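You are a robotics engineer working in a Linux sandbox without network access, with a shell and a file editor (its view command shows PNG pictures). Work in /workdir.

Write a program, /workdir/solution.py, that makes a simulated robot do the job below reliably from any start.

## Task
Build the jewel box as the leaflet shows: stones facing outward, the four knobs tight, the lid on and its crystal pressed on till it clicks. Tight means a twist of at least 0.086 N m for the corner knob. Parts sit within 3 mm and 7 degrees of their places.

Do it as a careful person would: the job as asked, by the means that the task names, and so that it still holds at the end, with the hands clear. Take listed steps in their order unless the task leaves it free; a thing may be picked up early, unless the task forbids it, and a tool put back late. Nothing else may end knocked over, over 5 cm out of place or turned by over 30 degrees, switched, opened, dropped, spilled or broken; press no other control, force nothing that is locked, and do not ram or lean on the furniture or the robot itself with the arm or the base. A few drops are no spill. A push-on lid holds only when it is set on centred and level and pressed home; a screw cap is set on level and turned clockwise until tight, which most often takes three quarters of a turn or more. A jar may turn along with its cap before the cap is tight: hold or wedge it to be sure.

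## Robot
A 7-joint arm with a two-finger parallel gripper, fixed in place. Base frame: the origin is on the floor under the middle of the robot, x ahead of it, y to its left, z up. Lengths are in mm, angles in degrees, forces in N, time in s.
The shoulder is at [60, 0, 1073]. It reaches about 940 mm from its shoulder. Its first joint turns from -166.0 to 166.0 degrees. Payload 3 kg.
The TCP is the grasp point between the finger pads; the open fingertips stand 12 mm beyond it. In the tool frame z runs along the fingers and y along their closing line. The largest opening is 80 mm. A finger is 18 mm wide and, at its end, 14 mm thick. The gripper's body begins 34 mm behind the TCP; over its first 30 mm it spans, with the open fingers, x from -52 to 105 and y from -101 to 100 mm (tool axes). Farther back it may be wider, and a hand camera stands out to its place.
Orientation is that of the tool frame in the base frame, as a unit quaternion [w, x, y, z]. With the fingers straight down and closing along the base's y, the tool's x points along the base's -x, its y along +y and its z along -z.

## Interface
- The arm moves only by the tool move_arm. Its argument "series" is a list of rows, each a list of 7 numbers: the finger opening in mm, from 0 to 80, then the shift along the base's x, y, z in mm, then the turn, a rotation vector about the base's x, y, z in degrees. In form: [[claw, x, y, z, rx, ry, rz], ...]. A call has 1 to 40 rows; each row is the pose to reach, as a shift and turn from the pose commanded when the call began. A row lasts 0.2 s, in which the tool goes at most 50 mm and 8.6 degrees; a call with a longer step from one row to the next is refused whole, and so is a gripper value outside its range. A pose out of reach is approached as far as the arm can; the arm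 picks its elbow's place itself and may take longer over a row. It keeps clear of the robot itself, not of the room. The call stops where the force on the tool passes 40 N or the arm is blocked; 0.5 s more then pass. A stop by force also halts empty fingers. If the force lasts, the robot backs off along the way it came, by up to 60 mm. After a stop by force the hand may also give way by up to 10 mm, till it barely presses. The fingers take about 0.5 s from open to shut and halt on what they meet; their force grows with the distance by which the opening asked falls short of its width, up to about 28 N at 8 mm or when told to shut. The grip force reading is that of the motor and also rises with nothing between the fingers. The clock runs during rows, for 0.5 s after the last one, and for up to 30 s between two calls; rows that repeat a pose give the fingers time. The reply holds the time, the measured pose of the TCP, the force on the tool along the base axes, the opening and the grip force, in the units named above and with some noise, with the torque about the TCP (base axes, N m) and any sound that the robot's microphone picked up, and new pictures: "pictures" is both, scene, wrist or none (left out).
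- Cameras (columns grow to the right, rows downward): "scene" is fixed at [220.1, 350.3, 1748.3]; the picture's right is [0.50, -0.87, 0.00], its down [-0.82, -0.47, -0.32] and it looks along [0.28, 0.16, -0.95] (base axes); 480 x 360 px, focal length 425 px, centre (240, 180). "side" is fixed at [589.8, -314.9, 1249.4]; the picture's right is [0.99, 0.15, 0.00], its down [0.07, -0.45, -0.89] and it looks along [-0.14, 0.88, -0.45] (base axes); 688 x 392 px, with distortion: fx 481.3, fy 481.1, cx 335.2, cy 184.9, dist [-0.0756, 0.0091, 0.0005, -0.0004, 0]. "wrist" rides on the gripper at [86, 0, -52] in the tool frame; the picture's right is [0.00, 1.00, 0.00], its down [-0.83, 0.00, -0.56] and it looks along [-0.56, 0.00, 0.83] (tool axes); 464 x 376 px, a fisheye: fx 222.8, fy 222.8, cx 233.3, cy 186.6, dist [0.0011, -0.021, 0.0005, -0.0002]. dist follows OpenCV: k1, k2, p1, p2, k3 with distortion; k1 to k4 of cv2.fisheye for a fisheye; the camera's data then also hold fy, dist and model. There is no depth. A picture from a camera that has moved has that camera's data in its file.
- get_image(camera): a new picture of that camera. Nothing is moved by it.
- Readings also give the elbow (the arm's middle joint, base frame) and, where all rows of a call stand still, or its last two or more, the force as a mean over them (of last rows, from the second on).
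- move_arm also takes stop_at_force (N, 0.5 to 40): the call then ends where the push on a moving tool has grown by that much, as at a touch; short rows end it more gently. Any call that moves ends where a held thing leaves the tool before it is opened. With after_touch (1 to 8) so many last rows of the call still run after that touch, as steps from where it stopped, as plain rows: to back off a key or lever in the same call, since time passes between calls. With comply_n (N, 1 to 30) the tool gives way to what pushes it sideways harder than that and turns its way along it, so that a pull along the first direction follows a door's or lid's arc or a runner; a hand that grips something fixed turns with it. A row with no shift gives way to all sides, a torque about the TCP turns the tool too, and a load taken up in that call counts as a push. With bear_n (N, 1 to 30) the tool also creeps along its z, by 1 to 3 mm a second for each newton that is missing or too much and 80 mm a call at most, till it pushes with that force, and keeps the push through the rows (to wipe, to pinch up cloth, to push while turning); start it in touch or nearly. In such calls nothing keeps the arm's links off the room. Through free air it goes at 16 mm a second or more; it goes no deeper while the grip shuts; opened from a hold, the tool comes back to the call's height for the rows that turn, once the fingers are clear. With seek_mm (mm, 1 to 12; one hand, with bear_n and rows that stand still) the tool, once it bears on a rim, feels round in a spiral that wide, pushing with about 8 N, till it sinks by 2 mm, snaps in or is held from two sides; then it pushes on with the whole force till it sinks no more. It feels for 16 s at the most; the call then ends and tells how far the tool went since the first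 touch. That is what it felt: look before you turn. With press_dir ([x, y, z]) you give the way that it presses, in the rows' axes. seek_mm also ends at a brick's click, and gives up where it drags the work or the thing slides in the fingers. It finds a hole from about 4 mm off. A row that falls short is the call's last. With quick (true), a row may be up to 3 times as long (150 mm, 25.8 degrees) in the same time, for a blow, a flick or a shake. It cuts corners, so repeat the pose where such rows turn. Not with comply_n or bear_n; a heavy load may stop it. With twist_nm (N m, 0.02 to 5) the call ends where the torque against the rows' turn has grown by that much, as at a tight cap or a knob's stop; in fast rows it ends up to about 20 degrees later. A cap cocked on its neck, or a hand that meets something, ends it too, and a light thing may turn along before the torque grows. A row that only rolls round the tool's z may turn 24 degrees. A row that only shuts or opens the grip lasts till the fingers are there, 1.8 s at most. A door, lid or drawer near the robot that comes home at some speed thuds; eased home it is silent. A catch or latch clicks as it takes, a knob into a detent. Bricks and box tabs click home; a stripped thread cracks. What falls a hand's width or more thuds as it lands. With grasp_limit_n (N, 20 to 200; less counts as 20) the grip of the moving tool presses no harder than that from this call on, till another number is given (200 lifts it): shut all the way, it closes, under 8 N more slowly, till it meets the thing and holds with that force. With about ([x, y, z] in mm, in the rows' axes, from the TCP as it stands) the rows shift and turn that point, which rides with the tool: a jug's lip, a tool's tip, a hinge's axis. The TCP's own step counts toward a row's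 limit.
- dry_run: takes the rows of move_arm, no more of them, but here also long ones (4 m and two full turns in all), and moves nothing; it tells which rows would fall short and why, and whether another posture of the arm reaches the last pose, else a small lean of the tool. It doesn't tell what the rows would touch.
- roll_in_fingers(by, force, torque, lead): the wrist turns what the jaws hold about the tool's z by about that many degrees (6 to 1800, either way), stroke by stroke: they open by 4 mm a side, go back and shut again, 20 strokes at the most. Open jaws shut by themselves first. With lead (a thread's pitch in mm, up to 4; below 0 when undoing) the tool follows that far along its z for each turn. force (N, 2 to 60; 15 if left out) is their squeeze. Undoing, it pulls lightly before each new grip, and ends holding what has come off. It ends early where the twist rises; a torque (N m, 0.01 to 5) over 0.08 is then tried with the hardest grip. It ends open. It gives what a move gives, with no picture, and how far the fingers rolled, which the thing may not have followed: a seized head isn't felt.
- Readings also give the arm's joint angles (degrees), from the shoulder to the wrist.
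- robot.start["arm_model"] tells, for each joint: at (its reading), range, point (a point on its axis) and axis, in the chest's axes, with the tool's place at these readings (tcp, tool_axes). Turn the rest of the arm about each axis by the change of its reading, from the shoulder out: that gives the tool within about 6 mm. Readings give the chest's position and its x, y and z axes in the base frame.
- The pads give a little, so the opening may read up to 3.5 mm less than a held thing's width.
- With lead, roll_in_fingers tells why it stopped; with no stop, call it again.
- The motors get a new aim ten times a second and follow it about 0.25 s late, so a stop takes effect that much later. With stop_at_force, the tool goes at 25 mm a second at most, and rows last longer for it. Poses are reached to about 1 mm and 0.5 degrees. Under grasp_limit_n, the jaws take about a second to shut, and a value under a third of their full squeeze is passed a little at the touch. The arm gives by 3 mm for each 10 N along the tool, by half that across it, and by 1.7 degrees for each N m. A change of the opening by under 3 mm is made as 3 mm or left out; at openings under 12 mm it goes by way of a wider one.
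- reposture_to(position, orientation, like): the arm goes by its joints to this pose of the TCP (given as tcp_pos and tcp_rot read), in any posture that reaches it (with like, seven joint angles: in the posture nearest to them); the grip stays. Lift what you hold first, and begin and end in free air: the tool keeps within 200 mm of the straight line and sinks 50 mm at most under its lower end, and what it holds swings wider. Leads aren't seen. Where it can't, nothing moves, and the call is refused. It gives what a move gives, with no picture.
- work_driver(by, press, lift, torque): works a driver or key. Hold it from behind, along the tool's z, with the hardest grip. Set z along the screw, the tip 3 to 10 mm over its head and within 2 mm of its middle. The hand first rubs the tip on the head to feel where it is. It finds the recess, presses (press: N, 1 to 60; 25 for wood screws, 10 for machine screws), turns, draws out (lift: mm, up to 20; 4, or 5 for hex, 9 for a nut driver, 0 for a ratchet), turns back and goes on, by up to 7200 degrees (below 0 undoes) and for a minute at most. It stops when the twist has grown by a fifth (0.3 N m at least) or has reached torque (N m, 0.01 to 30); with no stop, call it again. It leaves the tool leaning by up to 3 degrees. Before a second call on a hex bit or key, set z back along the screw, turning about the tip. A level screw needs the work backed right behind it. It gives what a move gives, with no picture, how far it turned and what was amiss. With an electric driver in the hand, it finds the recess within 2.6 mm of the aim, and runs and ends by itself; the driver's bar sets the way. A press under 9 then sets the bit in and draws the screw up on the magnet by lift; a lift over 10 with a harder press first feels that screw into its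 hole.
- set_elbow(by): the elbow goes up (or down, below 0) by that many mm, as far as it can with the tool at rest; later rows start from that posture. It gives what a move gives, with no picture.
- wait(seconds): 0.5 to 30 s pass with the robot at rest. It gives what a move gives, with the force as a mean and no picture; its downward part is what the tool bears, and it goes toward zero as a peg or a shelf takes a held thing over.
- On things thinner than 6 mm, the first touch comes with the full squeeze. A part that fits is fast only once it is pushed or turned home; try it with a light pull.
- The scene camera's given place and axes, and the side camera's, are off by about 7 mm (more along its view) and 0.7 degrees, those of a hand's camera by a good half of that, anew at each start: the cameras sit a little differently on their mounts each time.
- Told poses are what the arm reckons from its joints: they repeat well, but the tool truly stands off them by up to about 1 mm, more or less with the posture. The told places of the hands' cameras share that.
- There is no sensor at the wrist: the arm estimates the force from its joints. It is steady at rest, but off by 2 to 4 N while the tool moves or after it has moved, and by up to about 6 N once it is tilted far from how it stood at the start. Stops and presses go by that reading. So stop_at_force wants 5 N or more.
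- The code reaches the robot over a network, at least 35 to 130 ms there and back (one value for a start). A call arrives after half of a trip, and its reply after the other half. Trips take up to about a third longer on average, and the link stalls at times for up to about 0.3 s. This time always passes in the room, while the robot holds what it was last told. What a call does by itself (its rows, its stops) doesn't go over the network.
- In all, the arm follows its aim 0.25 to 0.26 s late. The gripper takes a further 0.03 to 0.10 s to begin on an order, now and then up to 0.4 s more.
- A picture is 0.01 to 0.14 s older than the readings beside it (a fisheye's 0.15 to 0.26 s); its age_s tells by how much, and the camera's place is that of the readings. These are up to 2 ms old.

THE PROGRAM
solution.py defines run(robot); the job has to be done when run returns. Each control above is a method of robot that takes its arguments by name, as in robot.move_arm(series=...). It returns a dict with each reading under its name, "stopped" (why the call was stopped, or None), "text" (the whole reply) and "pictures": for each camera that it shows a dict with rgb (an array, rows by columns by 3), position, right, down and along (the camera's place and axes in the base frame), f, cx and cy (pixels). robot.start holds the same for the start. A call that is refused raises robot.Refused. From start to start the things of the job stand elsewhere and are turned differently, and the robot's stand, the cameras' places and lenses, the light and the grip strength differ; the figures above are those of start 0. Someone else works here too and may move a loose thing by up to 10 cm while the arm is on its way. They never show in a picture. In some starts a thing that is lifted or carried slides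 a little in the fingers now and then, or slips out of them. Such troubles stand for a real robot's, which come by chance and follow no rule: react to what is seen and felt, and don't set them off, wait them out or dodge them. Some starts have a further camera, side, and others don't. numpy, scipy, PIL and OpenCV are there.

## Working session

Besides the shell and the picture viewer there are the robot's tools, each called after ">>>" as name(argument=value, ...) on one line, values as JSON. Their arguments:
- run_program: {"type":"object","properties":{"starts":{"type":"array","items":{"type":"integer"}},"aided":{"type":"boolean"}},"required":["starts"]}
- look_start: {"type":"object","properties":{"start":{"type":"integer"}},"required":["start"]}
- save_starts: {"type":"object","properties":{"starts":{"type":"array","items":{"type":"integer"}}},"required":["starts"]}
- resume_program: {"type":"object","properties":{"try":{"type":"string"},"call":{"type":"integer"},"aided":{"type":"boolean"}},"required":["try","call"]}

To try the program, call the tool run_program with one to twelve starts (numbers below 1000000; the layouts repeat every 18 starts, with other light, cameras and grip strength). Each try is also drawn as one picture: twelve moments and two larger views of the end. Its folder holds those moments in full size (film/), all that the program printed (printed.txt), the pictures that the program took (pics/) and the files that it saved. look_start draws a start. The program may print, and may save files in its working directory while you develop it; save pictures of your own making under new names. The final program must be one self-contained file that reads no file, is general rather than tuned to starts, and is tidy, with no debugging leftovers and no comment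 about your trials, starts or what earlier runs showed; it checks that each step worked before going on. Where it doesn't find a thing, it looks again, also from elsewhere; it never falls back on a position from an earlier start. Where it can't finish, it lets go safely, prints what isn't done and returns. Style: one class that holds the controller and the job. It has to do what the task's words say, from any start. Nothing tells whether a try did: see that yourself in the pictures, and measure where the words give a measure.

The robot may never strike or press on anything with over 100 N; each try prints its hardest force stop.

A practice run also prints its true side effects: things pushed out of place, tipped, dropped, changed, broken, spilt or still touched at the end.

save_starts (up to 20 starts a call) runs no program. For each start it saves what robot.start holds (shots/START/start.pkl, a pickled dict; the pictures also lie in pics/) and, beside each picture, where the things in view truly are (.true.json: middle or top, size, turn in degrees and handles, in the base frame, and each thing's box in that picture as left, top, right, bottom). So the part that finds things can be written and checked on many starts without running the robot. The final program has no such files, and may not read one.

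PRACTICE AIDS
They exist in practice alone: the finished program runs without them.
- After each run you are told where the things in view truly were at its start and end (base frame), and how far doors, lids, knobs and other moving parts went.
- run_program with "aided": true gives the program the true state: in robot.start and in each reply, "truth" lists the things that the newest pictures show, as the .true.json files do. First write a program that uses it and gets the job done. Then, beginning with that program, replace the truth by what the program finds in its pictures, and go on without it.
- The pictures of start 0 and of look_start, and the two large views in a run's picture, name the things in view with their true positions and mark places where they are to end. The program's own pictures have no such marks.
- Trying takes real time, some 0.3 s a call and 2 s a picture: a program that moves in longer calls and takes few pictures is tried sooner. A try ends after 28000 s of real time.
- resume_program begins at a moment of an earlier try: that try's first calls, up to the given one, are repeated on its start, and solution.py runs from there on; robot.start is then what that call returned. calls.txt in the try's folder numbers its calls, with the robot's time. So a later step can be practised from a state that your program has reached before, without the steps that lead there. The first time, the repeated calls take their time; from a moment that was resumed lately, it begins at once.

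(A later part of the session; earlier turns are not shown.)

```bash
cd /workdir && ls && wc -l src/*.py solution.py
```

```text
__pycache__
a.log
a.txt
b.log
b.txt
dbg.py
dev.py
e1.py
e2.py
e3.py
e4.py
ed.py
fin.py
final_027.py
lg.sh
lst.py
m0.pkl
m0z.pkl
mk.sh
mont.py
o1.txt
o2.txt
old
p1.py
pics
resume.pkl
runs
shots
solution.py
src
src_019
src_022
src_026
src_027
start0
t1.py
t10.py
t11.py
t12.py
t13.py
t14.py
t15.py
t16.py
t17.py
t2.py
t20.py
t21.py
t22.py
t3.py
t30.py
t31.py
t32.py
t33.py
t34.py
t35.py
t36.py
t37.py
t38.py
t4.py
t40.py
t41.py
t42.py
t43.py
t44.py
t45.py
t46.py
t47.py
t48.py
t49.py
t5.py
t50.py
t51.py
t52.py
t6.py
t7.py
t8.py
t9.py
top.log
v
x2.py
x3.py
x4.py
x5.py
x6.py
x7.py
x8.py
x9.py
xlib.py
   100 src/a_geom.py
   233 src/b_shapes.py
   219 src/c_vision.py
   285 src/c_with_search.py
   107 src/d_arm.py
   183 src/e_job.py
   815 src/f_builder.py
  1925 solution.py
  3867 total
```

```bash
cd /workdir && cat src/e_job.py
```

```text
# ---------------------------------------------------------------- the job

STEPS = ([("post", flat(x, y, FLOOR, 180 + 90 * k)) for k, (x, y) in enumerate(RODS)]
         + [("long panel", flat(0, -41, FLOOR, 0)), ("long panel", flat(0, 41, FLOOR, 180)),
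            ("short panel", flat(56, 0, FLOOR, 90)), ("short panel", flat(-56, 0, FLOOR, -90)),
            ("long divider", flat(0, 0, FLOOR, 0)), ("short divider", flat(0, 0, FLOOR, 90)),
            ("frame", flat(0, 0, FLOOR + POST_HEIGHT, 0))]
         + [("knob", flat(x, y, FRAME_TOP, 0)) for x, y in RODS]
         + [("lid", flat(0, 0, FRAME_TOP - 4, 0)), ("crystal", flat(0, 0, FRAME_TOP + 17, 0))])
SEARCH_ORDER = ["base", "frame", "lid", *PLATES, "post", *GEMS]
SURVEYS = [[(-240, -120, 240, 90), (0, -40, 240, 90), (240, -70, 240, 90), (200, 20, 220, 170), (-200, 20, 220, 10),
            (20, -80, 220, 265)],
           [(-300, 10, 200, 110), (-110, 20, 200, 70), (110, 20, 200, 110), (330, 10, 200, 70), (300, -130, 200, 180),
            (60, -150, 200, 200), (-60, -150, 200, -20), (-280, -130, 200, 0)]]

WIDTHS = {"post": 20, "long panel": 4, "short panel": 4, "long divider": 3, "short divider": 3, "frame": 19.5,
          "knob": 18.6, "lid": 17.5, "crystal": 21.3}
PITCHES = (0, -14, -29, 14, 27, 38, 47)  # the hand's leans that still let it reach down to the table
PAD = 3.5  # from the TCP to the middle of the pads, along the fingers
EMPTY = 1.2  # shut fingers that read less hold nothing
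SEATED = 2.5  # a part that stops no farther over its seat is down
PROBED = 3.3  # the same for a part whose top is felt with the fingertips
SLID = (8.5, 27.0)  # a plate that stops this far over its seat most likely hangs lower in the fingers than it did
ASIDES = [(0, 1.4), (0, -1.4), (1.4, 0), (-1.4, 0), (1.8, 1.8), (-1.8, -1.8), (1.8, -1.8), (-1.8, 1.8)]
RIDE = 6.0  # how far over its seat a knob stands before its thread takes
ENTERED = {"knob": 7.4, "crystal": 5.0}  # over its seat, for a gem whose hole has found the rod or pin
PITCH = 1.0  # of the knobs' thread
KNOB_TWIST = 0.12  # N m, well over the 0.086 that counts as tight
ATTEMPTS = 6


def landed(part, gap):
    """Whether a part that stops that far over its seat may be let go without further trying."""
    return gap <= ENTERED.get(part.kind, SEATED) or part.kind in PLATES and not part.snags and SLID[0] < gap < SLID[1]


def pinch(point, heading, pitch=0.0):
    """The tool's pose with the middle of the pads at the point."""
    return tool_pose(point, heading, pitch) @ shift(z=-PAD)


def grasps(kind):
    """Tool poses in the axes of an upright part, each with a cost; deep, central and straight is cheapest."""
    if kind == "frame":
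        rails = [((x, side * 41.25, 3.5), heading, abs(x) / 4) for x, side, heading in lattice((0, -24, 24), (1, -1), (0, 180))]
        rails += [((side * 56.25, y, 3.5), heading, 3 + abs(y) / 4) for y, side, heading in lattice((0, -14, 14), (1, -1), (90, -90))]
        return [(raised(pinch(point, heading, pitch), by + abs(pitch) / 12), cost + by + abs(pitch) / 3)
                for point, heading, cost in rails for by, pitch in lattice((0, 5.5), (0, -20, 20))]
    if kind in GEMS:
        return [(pinch((0, 0, 11.5), heading), 0) for heading in range(0, 360, 15)]
    if kind == "lid":
        return [(pinch((0, 0, 19 + abs(pitch) / 12), heading, pitch), abs(pitch) / 6)
                for heading, pitch in lattice(range(0, 360, 15), [0, -12, 12, -22, 22, 32])]
    if kind == "post":
        options = lattice([0], [17, 12], range(0, 360, 90), range(-48, 49, 12))
    else:
        options = lattice([0, -14, 14, -24, 24], [16, 11], [0, 180], range(-40, 41, 10))
    top = SHAPES[kind].size[2]
    return [(pinch((x, 0, top - depth), heading, pitch), abs(x) / 10 + abs(pitch) / 6 + (17 - depth) / 4)
            for x, depth, heading, pitch in options]


def span(part, T):
    """How wide the part is between the fingers of a tool at the pose."""
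    return WIDTHS[part.kind] if tilt(part) < 20 else float(np.ptp(apply(part.pose, part.shape.points) @ T[:3, 1]))


def gape(part, T):
    """How far the fingers open to go round the part."""
    return span(part, T) + (10 if part.kind in GEMS else 14)


def lowest_point(T, opening):
    return hand_corners(T, hand_boxes(opening))[:, 2].min()


def righting(axis, T):
    """The turn about the closing line of a tool at the pose that brings the axis upright."""
    return np.degrees(np.arctan2(np.cross(axis, Z) @ T[:3, 1], axis[2]))


def regrasps(part, mat):
    """Ways to take a part that can't go in as it lies: tool pose, turn about the closing line, cost."""
    kind, axis, lean = part.kind, part.pose[:3, 2], tilt(part)
    if kind not in GEMS and lean < 20:
        return [(part.pose @ G, 0, cost) for G, cost in grasps(kind)]
    if kind not in ("post", *GEMS):
        return plate_regrasps(part, mat) if kind in PLATES else []
    first = bearing(axis if 20 < lean < 170 else mat.pose[:3, 0])
    if kind in GEMS:
        holds = [(heading, along, 0, abs(along) / 3) for heading in range(0, 360, 10) for along in (0, -4, 4)]
        holds += [(heading, 0, cant, 8) for heading in range(0, 360, 15) for cant in (-10, 10)]
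    else:
        holds = [(heading, along, 0, (14 - along) / 3) for heading in (0, 180) for along in (14, 0, -12)]
        holds += [(heading, 0, 0, 6) for heading in (90, 270)]
    options = []
    for (heading, along, cant, cost), pitch in itertools.product(holds, PITCHES):
        ahead = turn(Z, first + heading * (kind in GEMS))[:3, 0]
        T = pinch(middle(part) + along * ahead + Z * (kind in GEMS), first + heading, pitch) @ turn(X, cant)
        lowest = lowest_point(T, gape(part, T))
        under = float(ground(mat, middle(part)))
        for lift in {max(0, level + 1.5 - lowest) for level in (under, mat.pose[2, 3], under + 12 * (kind == "post"))}:
            if lift < (12 if kind == "post" else 8):
                askew = abs(wrap(heading, 90)) / 10 * (20 < lean < 170)
                options.append((raised(T, lift), 0, cost + lift + 25 * (lean > 20) + abs(pitch) / 10 + askew))
                if not cant and (lean > 170 or lean > 20 and heading % 180 == 0):
                    options += [(raised(T, lift), swing, cost + lift + more) for swing, more in swings(part, T, pitch)]
    return options


def swings(part, T, pitch):
    """Turns about the closing line that stand a part up, or lay a knob that is on its head on its side; with costs."""
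    lean, needed = tilt(part), righting(part.pose[:3, 2], T)
    if part.kind == "post":
        return [(needed, 0)]
    wanted = np.array([1, -1] if lean > 170 else [np.sign(needed)]) * (abs(needed) - 85 * (lean > 104))
    possible = np.clip(wanted, min(PITCHES) - pitch, max(PITCHES) - pitch)
    return [(swing, missing / 2) for swing, missing in zip(possible, np.abs(wanted - possible)) if missing < 26]


def plate_regrasps(plate, mat):
    """A fallen plate is taken by its long edges and stood on end; one on end is taken by its faces and set upright."""
    (length, _, height), up = plate.shape.size, plate.pose[:3, 2]
    floor = apply(plate.pose, plate.shape.points)[:, 2].min()
    options = []
    for side, heading, pitch, inset in lattice((1, -1), (0, 180), (*PITCHES, -45, -58, 60, 70, 78), (13, 24, 35, 46)):
        end = side * plate.pose[:3, 0]
        point = middle(plate) + (length / 2 - inset) * end
        if inset > length / 2:
            continue
        if end[2] > 0.7:
            T = pinch(point + (height / 2 - 14) * up, bearing(up) + heading, pitch)
            ways = [(T, righting(up, T), inset / 8 + abs(pitch + righting(up, T)) / 12)]
        elif end[2] > -0.7 and abs(pitch) < 50:
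            T = pinch(point, bearing(end) + heading, pitch)
            low = [raised(T, level - lowest_point(T, height + 14)) for level in {floor, max(floor, mat.pose[2, 3])}]
            cost = inset / 8 + abs(pitch) / 6
            ways = [(U, swing, cost + 25 * (swing == 0) + 3 * (U[2, 3] - min(V[2, 3] for V in low)))
                    for U in low for swing in (righting(end, T), 0)]
        else:
            continue
        options += [(T, swing, cost) for T, swing, cost in ways if abs(pitch + swing) < 80]
    return options


def swung(part, T, swing):
    """The part's pose over the origin after it is taken at T, swung and lowered; None if the hand is in the way."""
    grip = inverse(T) @ part.pose
    turned = T @ turn(Y, swing) @ grip
    if part.kind not in GEMS or not swing and tilt(part) < 20:
        turned = levelled(turned)
    turned = shift(*-apply(turned, part.shape.middle)) @ turned
    turned = raised(turned, -apply(turned, part.shape.points)[:, 2].min())
    fall = max(0, 1 - lowest_point(turned @ inverse(grip), gape(part, T)))
    return raised(turned, fall) if fall < (5 if part.kind not in PLATES else 1.5) else None


def fingertip_poses(part):
    """Tool poses, with costs, in which the lowest edge of the shut fingers lies on the part's top."""
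    spots = [(0, -41), (0, 41), (-56, 0), (56, 0)] if part.kind == "frame" else [(0, 0)]
    tops = [(*apply(part.pose, part.shape.middle + (x, y, 0))[:2], top_of(part)) for x, y in spots]
    return [(tool_pose(top, heading, pitch) @ shift(9 * np.sign(pitch), 0, -12), abs(pitch) / 3)
            for top in tops for heading, pitch in lattice(range(0, 360, 20), (0, -20, 20, 38))]


def bounds(part, T):
    """Level axes for the part at the pose, and the box round it in these."""
    points = apply(inverse(levelled(T)) @ T, part.shape.points)
    return levelled(T), np.array([[points.min(0), points.max(0)]])


def head_toward(part, direction):
    """The pose of a post or plate, whose head and foot look alike, with its head on the side of the direction."""
    pivot = unit(X + Y) if part.kind == "post" else Y
    return part.pose if part.pose[:3, 2] @ direction >= 0 else part.pose @ shift(z=part.shape.size[2]) @ turn(pivot, 180)


def equal_turns(kind):
    """Turns about its own upright axis after which a part is the same."""
    step = 45 if kind in GEMS else 360 if kind == "post" or "panel" in kind else 180
    return [turn(Z, yaw) for yaw in range(0, 360, step)]
```

```bash
cd /workdir && sed -n 1,420p src/f_builder.py
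```

```text
class Setback(Exception):
    """A step went wrong in a way that a fresh look and another attempt may mend."""


class Builder:
    """Drives the arm, keeps track of the parts and builds the box."""

    def __init__(self, robot):
        self.robot, self.reply = robot, robot.start
        self.arm, self.aim = make_arm(robot.start), reported_pose(robot.start)
        self.opening = float(robot.start["opening"])
        self.mount, self.gains = np.eye(4), np.ones(3)
        self.mat = self.leaflet = self.base = self.held = self.grip = self.taken_from = self.missed = None
        self.parts, self.failed, self.heard, self.width = [], [], "", 0.0
        self.jolted = self.bumped = False  # the base may have moved a little; anything may have moved far

    # ------------------------------------------------------------ moving

    @property
    def tool(self):
        return reported_pose(self.reply)

    @property
    def mounted(self):
        return [part for part in self.parts if part.seat is not None]

    @property
    def loose(self):
        return [part for part in self.parts if part.seat is None and part is not self.base]

    def others(self, *left_out):
        """The things in the room, without the held one and those left out."""
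        things = [self.leaflet, *self.parts]
        return [t for t in things if t and t is not self.held and not any(t is u for u in left_out)]

    def take_reply(self, reply, resync=False):
        self.reply = reply
        self.heard += str(reply.get("heard", ""))
        self.bumped |= any(word in (reply["stopped"] or "") for word in ("passed its limit", "blocked"))
        if resync or reply["stopped"] or "out of reach" in reply["text"]:
            self.aim = self.tool
        if self.held:
            self.held.pose = self.tool @ self.grip
            if "left the tool" in reply["text"] or reply["opening"] < EMPTY:
                part, self.held = self.held, None
                part.pose = rested(part.kind, part.pose, self.mat)
                raise Setback(f"the {part.kind} slipped out of the fingers")

    def move(self, poses, opening=None, **options):
        """Runs the tool through the poses. Returns whether a touch, asked for in the options, ended the move."""
        self.opening = self.opening if opening is None else float(np.clip(opening, 0, 80))
        pictures = options.pop("pictures", "none")
        for first in range(0, len(poses), 20):
            batch = poses[first:first + 20]
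            rows = [[self.opening, *difference(T, self.aim).tolist()] for T in batch]
            reply = self.robot.move_arm(series=rows, pictures=pictures if first + 20 >= len(poses) else "none", **options)
            self.aim = batch[-1]
            self.take_reply(reply, resync="bear_n" in options)
            if reply["stopped"] and options:
                return True
            if reply["stopped"] or "out of reach" in reply["text"]:
                raise Setback(f"the arm stopped on its way: {reply['stopped'] or 'out of reach'}")
        return False

    def go(self, poses, opening=None, **options):
        """A move through free air that comes to rest; what the tool then stands off its aim is counted in."""
        self.move([*poses, poses[-1], poses[-1]], opening, **options)
        error, slack = difference(self.tool, self.aim), np.array([0.5, 0.5, 0.5, 0.3, 0.3, 0.3])
        self.aim = nudged(self.aim, error - np.clip(error, -slack, slack))

    def feel(self, T, force=8, slow=8):
        """Goes straight to the pose, slowly, and the last stretch more so. Returns whether it touched something first."""
        near = nudged(T, np.r_[unit(difference(self.aim, T)[:3]) * min(slow, distance(self.aim, T)), 0, 0, 0])
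        return self.move(glide(self.aim, near, step=5) + glide(near, T, step=2), stop_at_force=force)

    def rise(self, by):
        self.go(glide(self.aim, raised(self.aim, by), step=15))

    def set_fingers(self, opening):
        self.move([self.aim] * 2, opening)

    def hand(self, opening):
        """Boxes for the hand and what it holds, with room under that for sliding."""
        boxes = hand_boxes(opening)
        if self.held:
            points = apply(self.grip, self.held.shape.points)
            boxes = np.vstack([hand_boxes(self.reply["opening"]), [[points.min(0), points.max(0) + 6 * Z]]])
        return boxes

    def route(self, T, roll, boxes):
        """The legs of the lowest way to the pose that stays clear of things and within reach; else the best one."""
        world, best = make_world(self.mat, self.others()), (-np.inf, None)
        wanted = min(clearance(world, end, boxes, 25) for end in (self.aim, T)) - 1
        for level in max(self.aim[2, 3], T[2, 3]) + np.array([-np.inf, 0, 30, 60, 100, 150, 200]):
            start, end = (raised(U, max(level - U[2, 3], 0)) for U in (self.aim, T))
            halfway = glide(start, end, roll, count=2)[0]
            for swerve in (0, 70, -70):
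                bend = shift(*swerve * unit((halfway[:3, 3] - self.arm.points[0]) * [1, 1, 0])) @ halfway
                across = [(start, bend, roll / 2), (bend, end, roll / 2)] if swerve else [(start, end, roll)]
                legs = [(self.aim, start, 0), *across, (end, T, 0)]
                margin = min(clearance(world, U, boxes, 25) for leg in legs for U in glide(*leg, step=20)) - wanted
                if margin > best[0]:
                    passed = [U for leg in legs for U in glide(*leg)][:-1:2]
                    margin = min(margin, 0) - 4 * any(joints_for(self.arm, U, 0.3) is None for U in passed)
                if margin > best[0]:
                    best = margin, legs
                if margin >= 0:
                    return legs
        self.note("route", best[0], wanted)
        if best[0] + wanted < 0:
            raise Setback("there is no free way for the hand")
        return best[1]

    def mend_posture(self):
        """Brings an elbow that has drifted aside back up, with the hand raised as far as its swing asks."""
        world, boxes = make_world(self.mat, self.others()), self.hand(self.opening)
        for _ in range(5):
            now, joints = np.array(self.reply["joint angles"]), joints_for(self.arm, self.aim, 0)
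            if joints is None or abs(now[2] - joints[2]) < min(12 + abs(now[1]), 30):
                return
            swing = [forward(self.arm, now + share * (joints - now))[0] for share in np.linspace(0, 1, 12)]
            if min(clearance(world, U, boxes) for U in swing) > 25:
                self.note("elbow", now, joints, max(distance(U, self.aim) for U in swing))
                quaternion = np.roll(Rotation.from_matrix(self.aim[:3, :3]).as_quat(), 1)
                self.take_reply(self.robot.reposture_to(position=self.aim[:3, 3].tolist(), orientation=quaternion.tolist(),
                                                        like=joints.tolist()), resync=True)
                self.note("elbow'", self.reply["joint angles"], self.reply["tcp_pos"], self.reply["stopped"])
                return
            self.rise(35)

    def travel(self, T, opening=None, **options):
        """Goes from free air to free air, as directly as the things in between allow."""
        self.failed.append(T)
        joints = joints_for(self.arm, T)
        if joints is None:
            raise Setback("the place is out of reach")
        self.mend_posture()
        roll, path = winding(joints) - winding(self.reply["joint angles"]), []
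        for start, end, leg_roll in self.route(T, roll, self.hand(max(self.opening, opening or 0))):
            if np.abs(difference(start, end)).max() > 0.01 or abs(leg_roll) > 180:
                path += glide(start, end, leg_roll, 25 if end[2, 3] < start[2, 3] - 20 else 45) + [end]
        self.go(path[:-1] or [T], opening, **options)
        self.failed.pop()

    def hover(self, T, height, opening=None, **options):
        """Travels to that height over the pose, or higher where the way down gets narrow before it."""
        world, boxes = make_world(self.mat, self.others()), self.hand(self.opening if opening is None else opening)
        narrow = [rise + 10 for rise in np.arange(height, 110, 10) if clearance(world, raised(T, rise), boxes, 8) < 6]
        self.travel(raised(T, max([height, *narrow])), opening, **options)

    # ------------------------------------------------------------ looking

    def view(self):
        """The wrist picture of the last reply."""
        view = develop(make_view(self.reply["pictures"]["wrist"]), self.gains)
        view.eye = view.told @ self.mount
        view.hand = [Record(shape=hand_shape(round(self.reply["opening"])), pose=self.tool)]
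        if self.held:
            view.hand.append(make_thing(self.held.kind, self.held.pose))
        return view

    def look_from(self, poses):
        """Pictures from the poses, each raised and drawn into easier reach as far as need be."""
        world, boxes = make_world(self.mat, self.others()), self.hand(80)
        places = []
        for T in poses:
            outward = (T[:3, 3] - self.arm.points[0]) * [1, 1, 0]
            easier = unit(outward) * np.sign(550 - np.linalg.norm(outward))
            for pull, rise in sorted(lattice(range(0, 200, 20), range(0, 120, 15)), key=sum):
                U = shift(*(pull * easier + rise * Z)) @ T
                if clearance(world, U, boxes) > 18 and (joints := joints_for(self.arm, U)) is not None:
                    places.append((joints[6], U))
                    break
        views = []
        while places:
            places.sort(key=lambda place: -abs(place[0] - self.reply["joint angles"][6]))
            self.travel(places.pop()[1], None if self.held else 80, pictures="wrist")
            views.append(self.view())
        if not views:
            raise Setback("there is no place to look from")
        return views

    def look_round(self, thing, count=3, turned=0):
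        """Pictures of the thing from several sides."""
        centre = middle(thing)
        place = (*centre[:2], top_of(thing) + (40 if thing.kind == "base" else 60))
        first = bearing(centre - self.arm.points[0]) + 55 + turned
        spread = {2: (-75, 75), 3: (-120, 0, 120), 4: (-135, -45, 45, 130)}[count]
        return self.look_from([tool_pose(place, first + side) for side in spread])

    def survey(self, round_number=0):
        shots = SURVEYS[round_number % len(SURVEYS)]
        return self.look_from([self.mat.pose @ tool_pose((x, y, z), heading, 10) for x, y, z, heading in shots])

    def find_workplace(self):
        """Finds the mat and the leaflet, and takes the first survey of the table."""
        pictures = self.robot.start["pictures"]
        first = [develop(make_view(pictures[camera]), self.gains) for camera in ("scene", "wrist")]
        self.mat, score = find_mat(first)
        for side in (45, -45):
            if score < 0.4:
                self.go(glide(self.aim, turn(Z, side) @ reported_pose(self.robot.start)), pictures="both")
                first = [develop(make_view(self.reply["pictures"][camera]), self.gains) for camera in ("scene", "wrist")]
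                self.mat, score = find_mat(first)
        if score < 0.4:
            raise Setback("the mat is not to be seen")
        self.leaflet = find_leaflet(first[:1], self.mat)
        views = self.survey()
        self.mat, _ = find_mat(views)
        self.gains = felt_gains(views, self.mat)
        views = [develop(view, self.gains) for view in views]
        fit(self.mat, views, (), (30, 30, 30, 0.01, 0.01, 5), (24, 18, 12, 8, 6, 4, 3, 3))
        self.leaflet = find_leaflet([first[0], *views], self.mat)
        return views

    def find_parts(self, views, kinds=SEARCH_ORDER):
        """Adds the parts of the kit that the views show and that are not known yet."""
        for kind in kinds:
            wanted = max(1, sum(kind == step for step, _ in STEPS))
            while sum(part.kind == kind for part in self.parts) < wanted:
                scene = make_scene(views, self.others())
                part = (locate(kind, racks_for(kind, self.mat), scene, self.mat)
                        or locate(kind, search(kind, scene, self.mat, count=3), scene, self.mat))
                if not part:
                    break
                if kind == "post":
                    outward = self.mat.pose[:3, :2] @ (apply(inverse(self.mat.pose), middle(part))[:2] / MAT_SIZE) ** 7
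                    part.pose = head_toward(part, unit(outward) + 2 * Z)
                self.parts.append(part)

    def calibrate(self):
        """Measures the base, and with it how the camera sits on the hand."""
        place = (*self.base.pose[:2, 3], self.base.pose[2, 3] + 135)
        outward = bearing(self.base.pose[:3, 3] - self.arm.points[0])
        views = self.look_round(self.base, 4)
        views += self.look_from([tool_pose(place, outward + 90, pitch) @ shift(x=-pitch) for pitch in (28, -22)])
        if not self.remeasure(self.base, views):
            return False
        self.base.pose = aligned(self.base.pose, Z, Z)
        mount = fit_mount(self.mount, [self.base], views, self.others(self.base))
        shares = [edge_equations(view, self.base, self.others(self.base), 2)[3].mean() for view in views]
        if min(shares) < 0.5 * max(shares):
            return False
        self.mount = mount
        return True

    def prepare(self):
        views = self.find_workplace()
        for attempt in range(4):
            self.parts = []
            self.find_parts(views, ["base"])
            self.base = self.mat.base = next(iter(self.parts), None)
            if self.base and self.calibrate():
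                break
            views = self.survey(attempt + 1)
        else:
            raise Setback("the base is not to be found")
        for view in views:
            view.eye = view.told @ self.mount
        self.mat.pose[2, 3] = self.base.pose[2, 3]
        fit(self.mat, views, self.others(), (9, 9, 0.01, 0.01, 0.01, 2))
        settle_leaflet(self.leaflet, views, self.mat)
        self.find_parts(views)

    def remeasure(self, part, views):
        """Finds a loose part in close views, near where it was. Returns whether its pose is now clear."""
        scene = make_scene(views, self.others(part))
        found = locate(part.kind, [part.pose], scene, self.mat)
        if not found or found.score < 0.65:
            guesses = search(part.kind, scene, self.mat, middle(part), count=2)
            found = best_of(filter(None, [found, locate(part.kind, guesses, scene, self.mat)]))
        if not found:
            return False
        if part.kind in ("post", *PLATES):
            fall = part.pose[:3, 2] if tilt(part) > 45 else unit((middle(found) - middle(part)) * [1, 1, 0])
            notch = notch_side(found, scene) if "divider" in part.kind else 0
            found.pose = head_toward(found, fall + 2 * Z + 5 * notch)
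        part.pose, part.score, yaw = found.pose, found.score, 0
        if part.kind == "post" and tilt(part) < 25:
            yaw = groove_turn(part, scene)
        elif part.kind.endswith("panel") and tilt(part) < 25:
            yaw = stones_turn(part, scene)
        part.pose = part.pose @ turn(Z, yaw or 0)
        for rack in racks_for(part.kind, self.mat):
            if distance(rack, part.pose) < 4 and tilt(part) < 3:
                self.mat.pose = shift(*(part.pose - rack)[:2, 3]) @ self.mat.pose
        return yaw is not None

    def box_at(self, T, scene):
        """The base with all that is mounted on it, fitted to a scene from a rough pose, with its likeness as score."""
        box = joined(self.base, self.mounted)
        box.pose = rested("base", T, self.mat)
        fit(box, scene.views, scene.known, LEVEL, (9, 7, 5, 4, 3, 2))
        box.score = likeness(box, scene)
        return box

    def place_base(self, T):
        self.base.pose = T
        for part in self.mounted:
            part.pose = T @ part.seat

    def check_base(self, views, trust):
        """Whether the base stands where it did; if so, its pose is moved by the trusted share to where it is seen."""
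        scene = make_scene(views, self.others(self.base, *self.mounted))
        box = joined(self.base, self.mounted)
        scores = []
        for aside in (shift(), shift(x=8), shift(x=-8), shift(y=8), shift(y=-8), turn(Z, 10), turn(Z, -10)):
            box.pose = self.base.pose @ aside
            scores.append(likeness(box, scene))
        seen = make_thing("base", self.base.pose)
        edges = fit(seen, views, self.others(self.base), (2, 2, 0.01, 0.01, 0.01, 1), (5, 3, 2, 2))
        self.note("base", scores[0], max(scores[1:]), edges, difference(seen.pose, self.base.pose)[[0, 1, 5]])
        too_dark = edges < 0.17
        if scores[0] < (max(0.5, *scores) if too_dark else max(0.28, max(scores) - 0.03)):
            return False
        if not too_dark:
            if distance(seen.pose, self.base.pose) > 3:
                return False
            self.place_base(nudged(self.base.pose, trust * difference(seen.pose, self.base.pose)))
        return True

    def find_base(self):
        """Finds the base again after it has been moved."""
        for attempt in range(3):
            views = self.survey(attempt - 1) if attempt else self.look_round(self.base)
            scene = make_scene(views, self.others(self.base, *self.mounted))
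            rim_level = make_thing("mat", raised(self.mat.pose, FLOOR + POST_HEIGHT))
            guesses = [self.base.pose, *search("base", scene, self.mat, count=2), *search("frame", scene, rim_level, count=2)]
            boxes = [self.box_at(T @ turn(Z, yaw), scene) for T in guesses for yaw in (0, 180)]
            box = max(boxes, key=lambda box: box.score + 0.01 * (box.pose[:3, 0] @ self.base.pose[:3, 0]))
            if box.score > 0.4:
                self.place_base(box.pose)
                if self.check_base(self.look_round(self.base), 1):
                    return
        raise Setback("the base is not to be found")

    def measure_base(self):
        """Takes the base's pose afresh from all sides if it may have been jolted; after a bump, from high up first."""
        if self.bumped:
            self.take_stock(0)
        if self.jolted or self.bumped:
            views = self.look_round(self.base, 4)
            if not all(self.check_base(views, 1) for _ in range(2)):
                self.find_base()
        self.jolted = self.bumped = False

    def take_stock(self, round_number):
        """Surveys the table, forgets the loose parts that are no longer where they were, and finds missing ones."""
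        views = self.survey(round_number)
        if not self.check_base(views, 0):
            self.find_base()
        for part in self.loose:
            scene = make_scene(views, self.others(part))
            if part is not self.held and exposure(part, scene) > 0.3 and likeness(part, scene) < 0.2:
                self.forget(part)
        self.find_parts(views)

    def forget(self, part):
        self.parts = [other for other in self.parts if other is not part]

    def fetch(self, kind):
        """A loose part of the kind, freshly measured from close by."""
        for round_number in range(4):
            loose = [part for part in self.loose if part.kind == kind]
            if loose:
                part = min(loose, key=lambda p: (not is_over(p, self.base), p.snags, tilt(p) > 20,
                                                 distance(p.pose, self.base.pose)))
                if any(self.remeasure(part, self.look_round(part, 3, turned + 35 * part.snags)) for turned in (0, 50)):
                    return part
                self.forget(part)
            self.take_stock(round_number)
        raise Setback(f"no {kind} is to be found")

    def note(self, *words):
        pass

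    # ------------------------------------------------------------ handling

    def effort(self, world, T, opening):
        """A cost for having the hand at a pose; infinite where it is out of reach or would touch something."""
        if any(np.abs(np.delete(difference(T, U), 2)).max() < 4 for U in self.failed):
            return np.inf
        gap = room(world, T, opening, 1.0)
        postures = [joints_for(self.arm, U) for U in (T, raised(T, 70))] if gap >= 1.0 else [None]
        if any(joints is None for joints in postures):
            return np.inf
        return max(map(strain, postures)) + 2 * max(0, 4 - gap) + 0.1 * (8 - gap)

    def plan_install(self, part, target):
        """The grasp and the part's pose at its seat that are easiest together, or None."""
        width, best = WIDTHS[part.kind], (np.inf, None)
        source = make_world(self.mat, self.others())
        goal = make_world(self.mat, self.others(part))
        for G, cost in sorted(grasps(part.kind), key=lambda option: option[1]):
            if cost < best[0]:
                cost += self.effort(source, part.pose @ G, gape(part, G))
            for T in equal_turns(part.kind):
                if cost < best[0] and (total := cost + self.effort(goal, target @ T @ G, width + 9)) < best[0]:
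                    best = total, (G, T)
        self.note("plan", best[0])
        return best[1]

    def free_spots(self, part):
        """Points of the mat for setting the part down, the roomiest first."""
        cloud = make_world(self.mat, self.others(part)).cloud[::3]
        half = MAT_SIZE / 2 - 20
        spots = apply(self.mat.pose, lattice(spaced(-half[0], half[0], 10), spaced(-half[1], half[1], 10), [0]))
        gaps = [cKDTree(cloud[cloud[:, 2] > self.mat.pose[2, 3] + height, :2]).query(spots[:, :2])[0] for height in (2, 30)]
        reach = np.linalg.norm((spots - self.arm.points[0])[:, :2], axis=1)
        merit = np.minimum(gaps[0], 50) + np.minimum(gaps[1], 130) / 2 - np.maximum(np.abs(reach - 560) - 110, 0) / 2
        chosen = []
        for k in np.argsort(-merit):
            if gaps[0][k] > 19 and len(chosen) < 24 and all(np.linalg.norm(spots[k] - spot) > 30 for spot in chosen):
                chosen.append(spots[k])
        return chosen

    def free_places(self, part, turned, spots, world):
        """Poses, with costs, in which the part can be set down when it is turned like that over the origin."""
```

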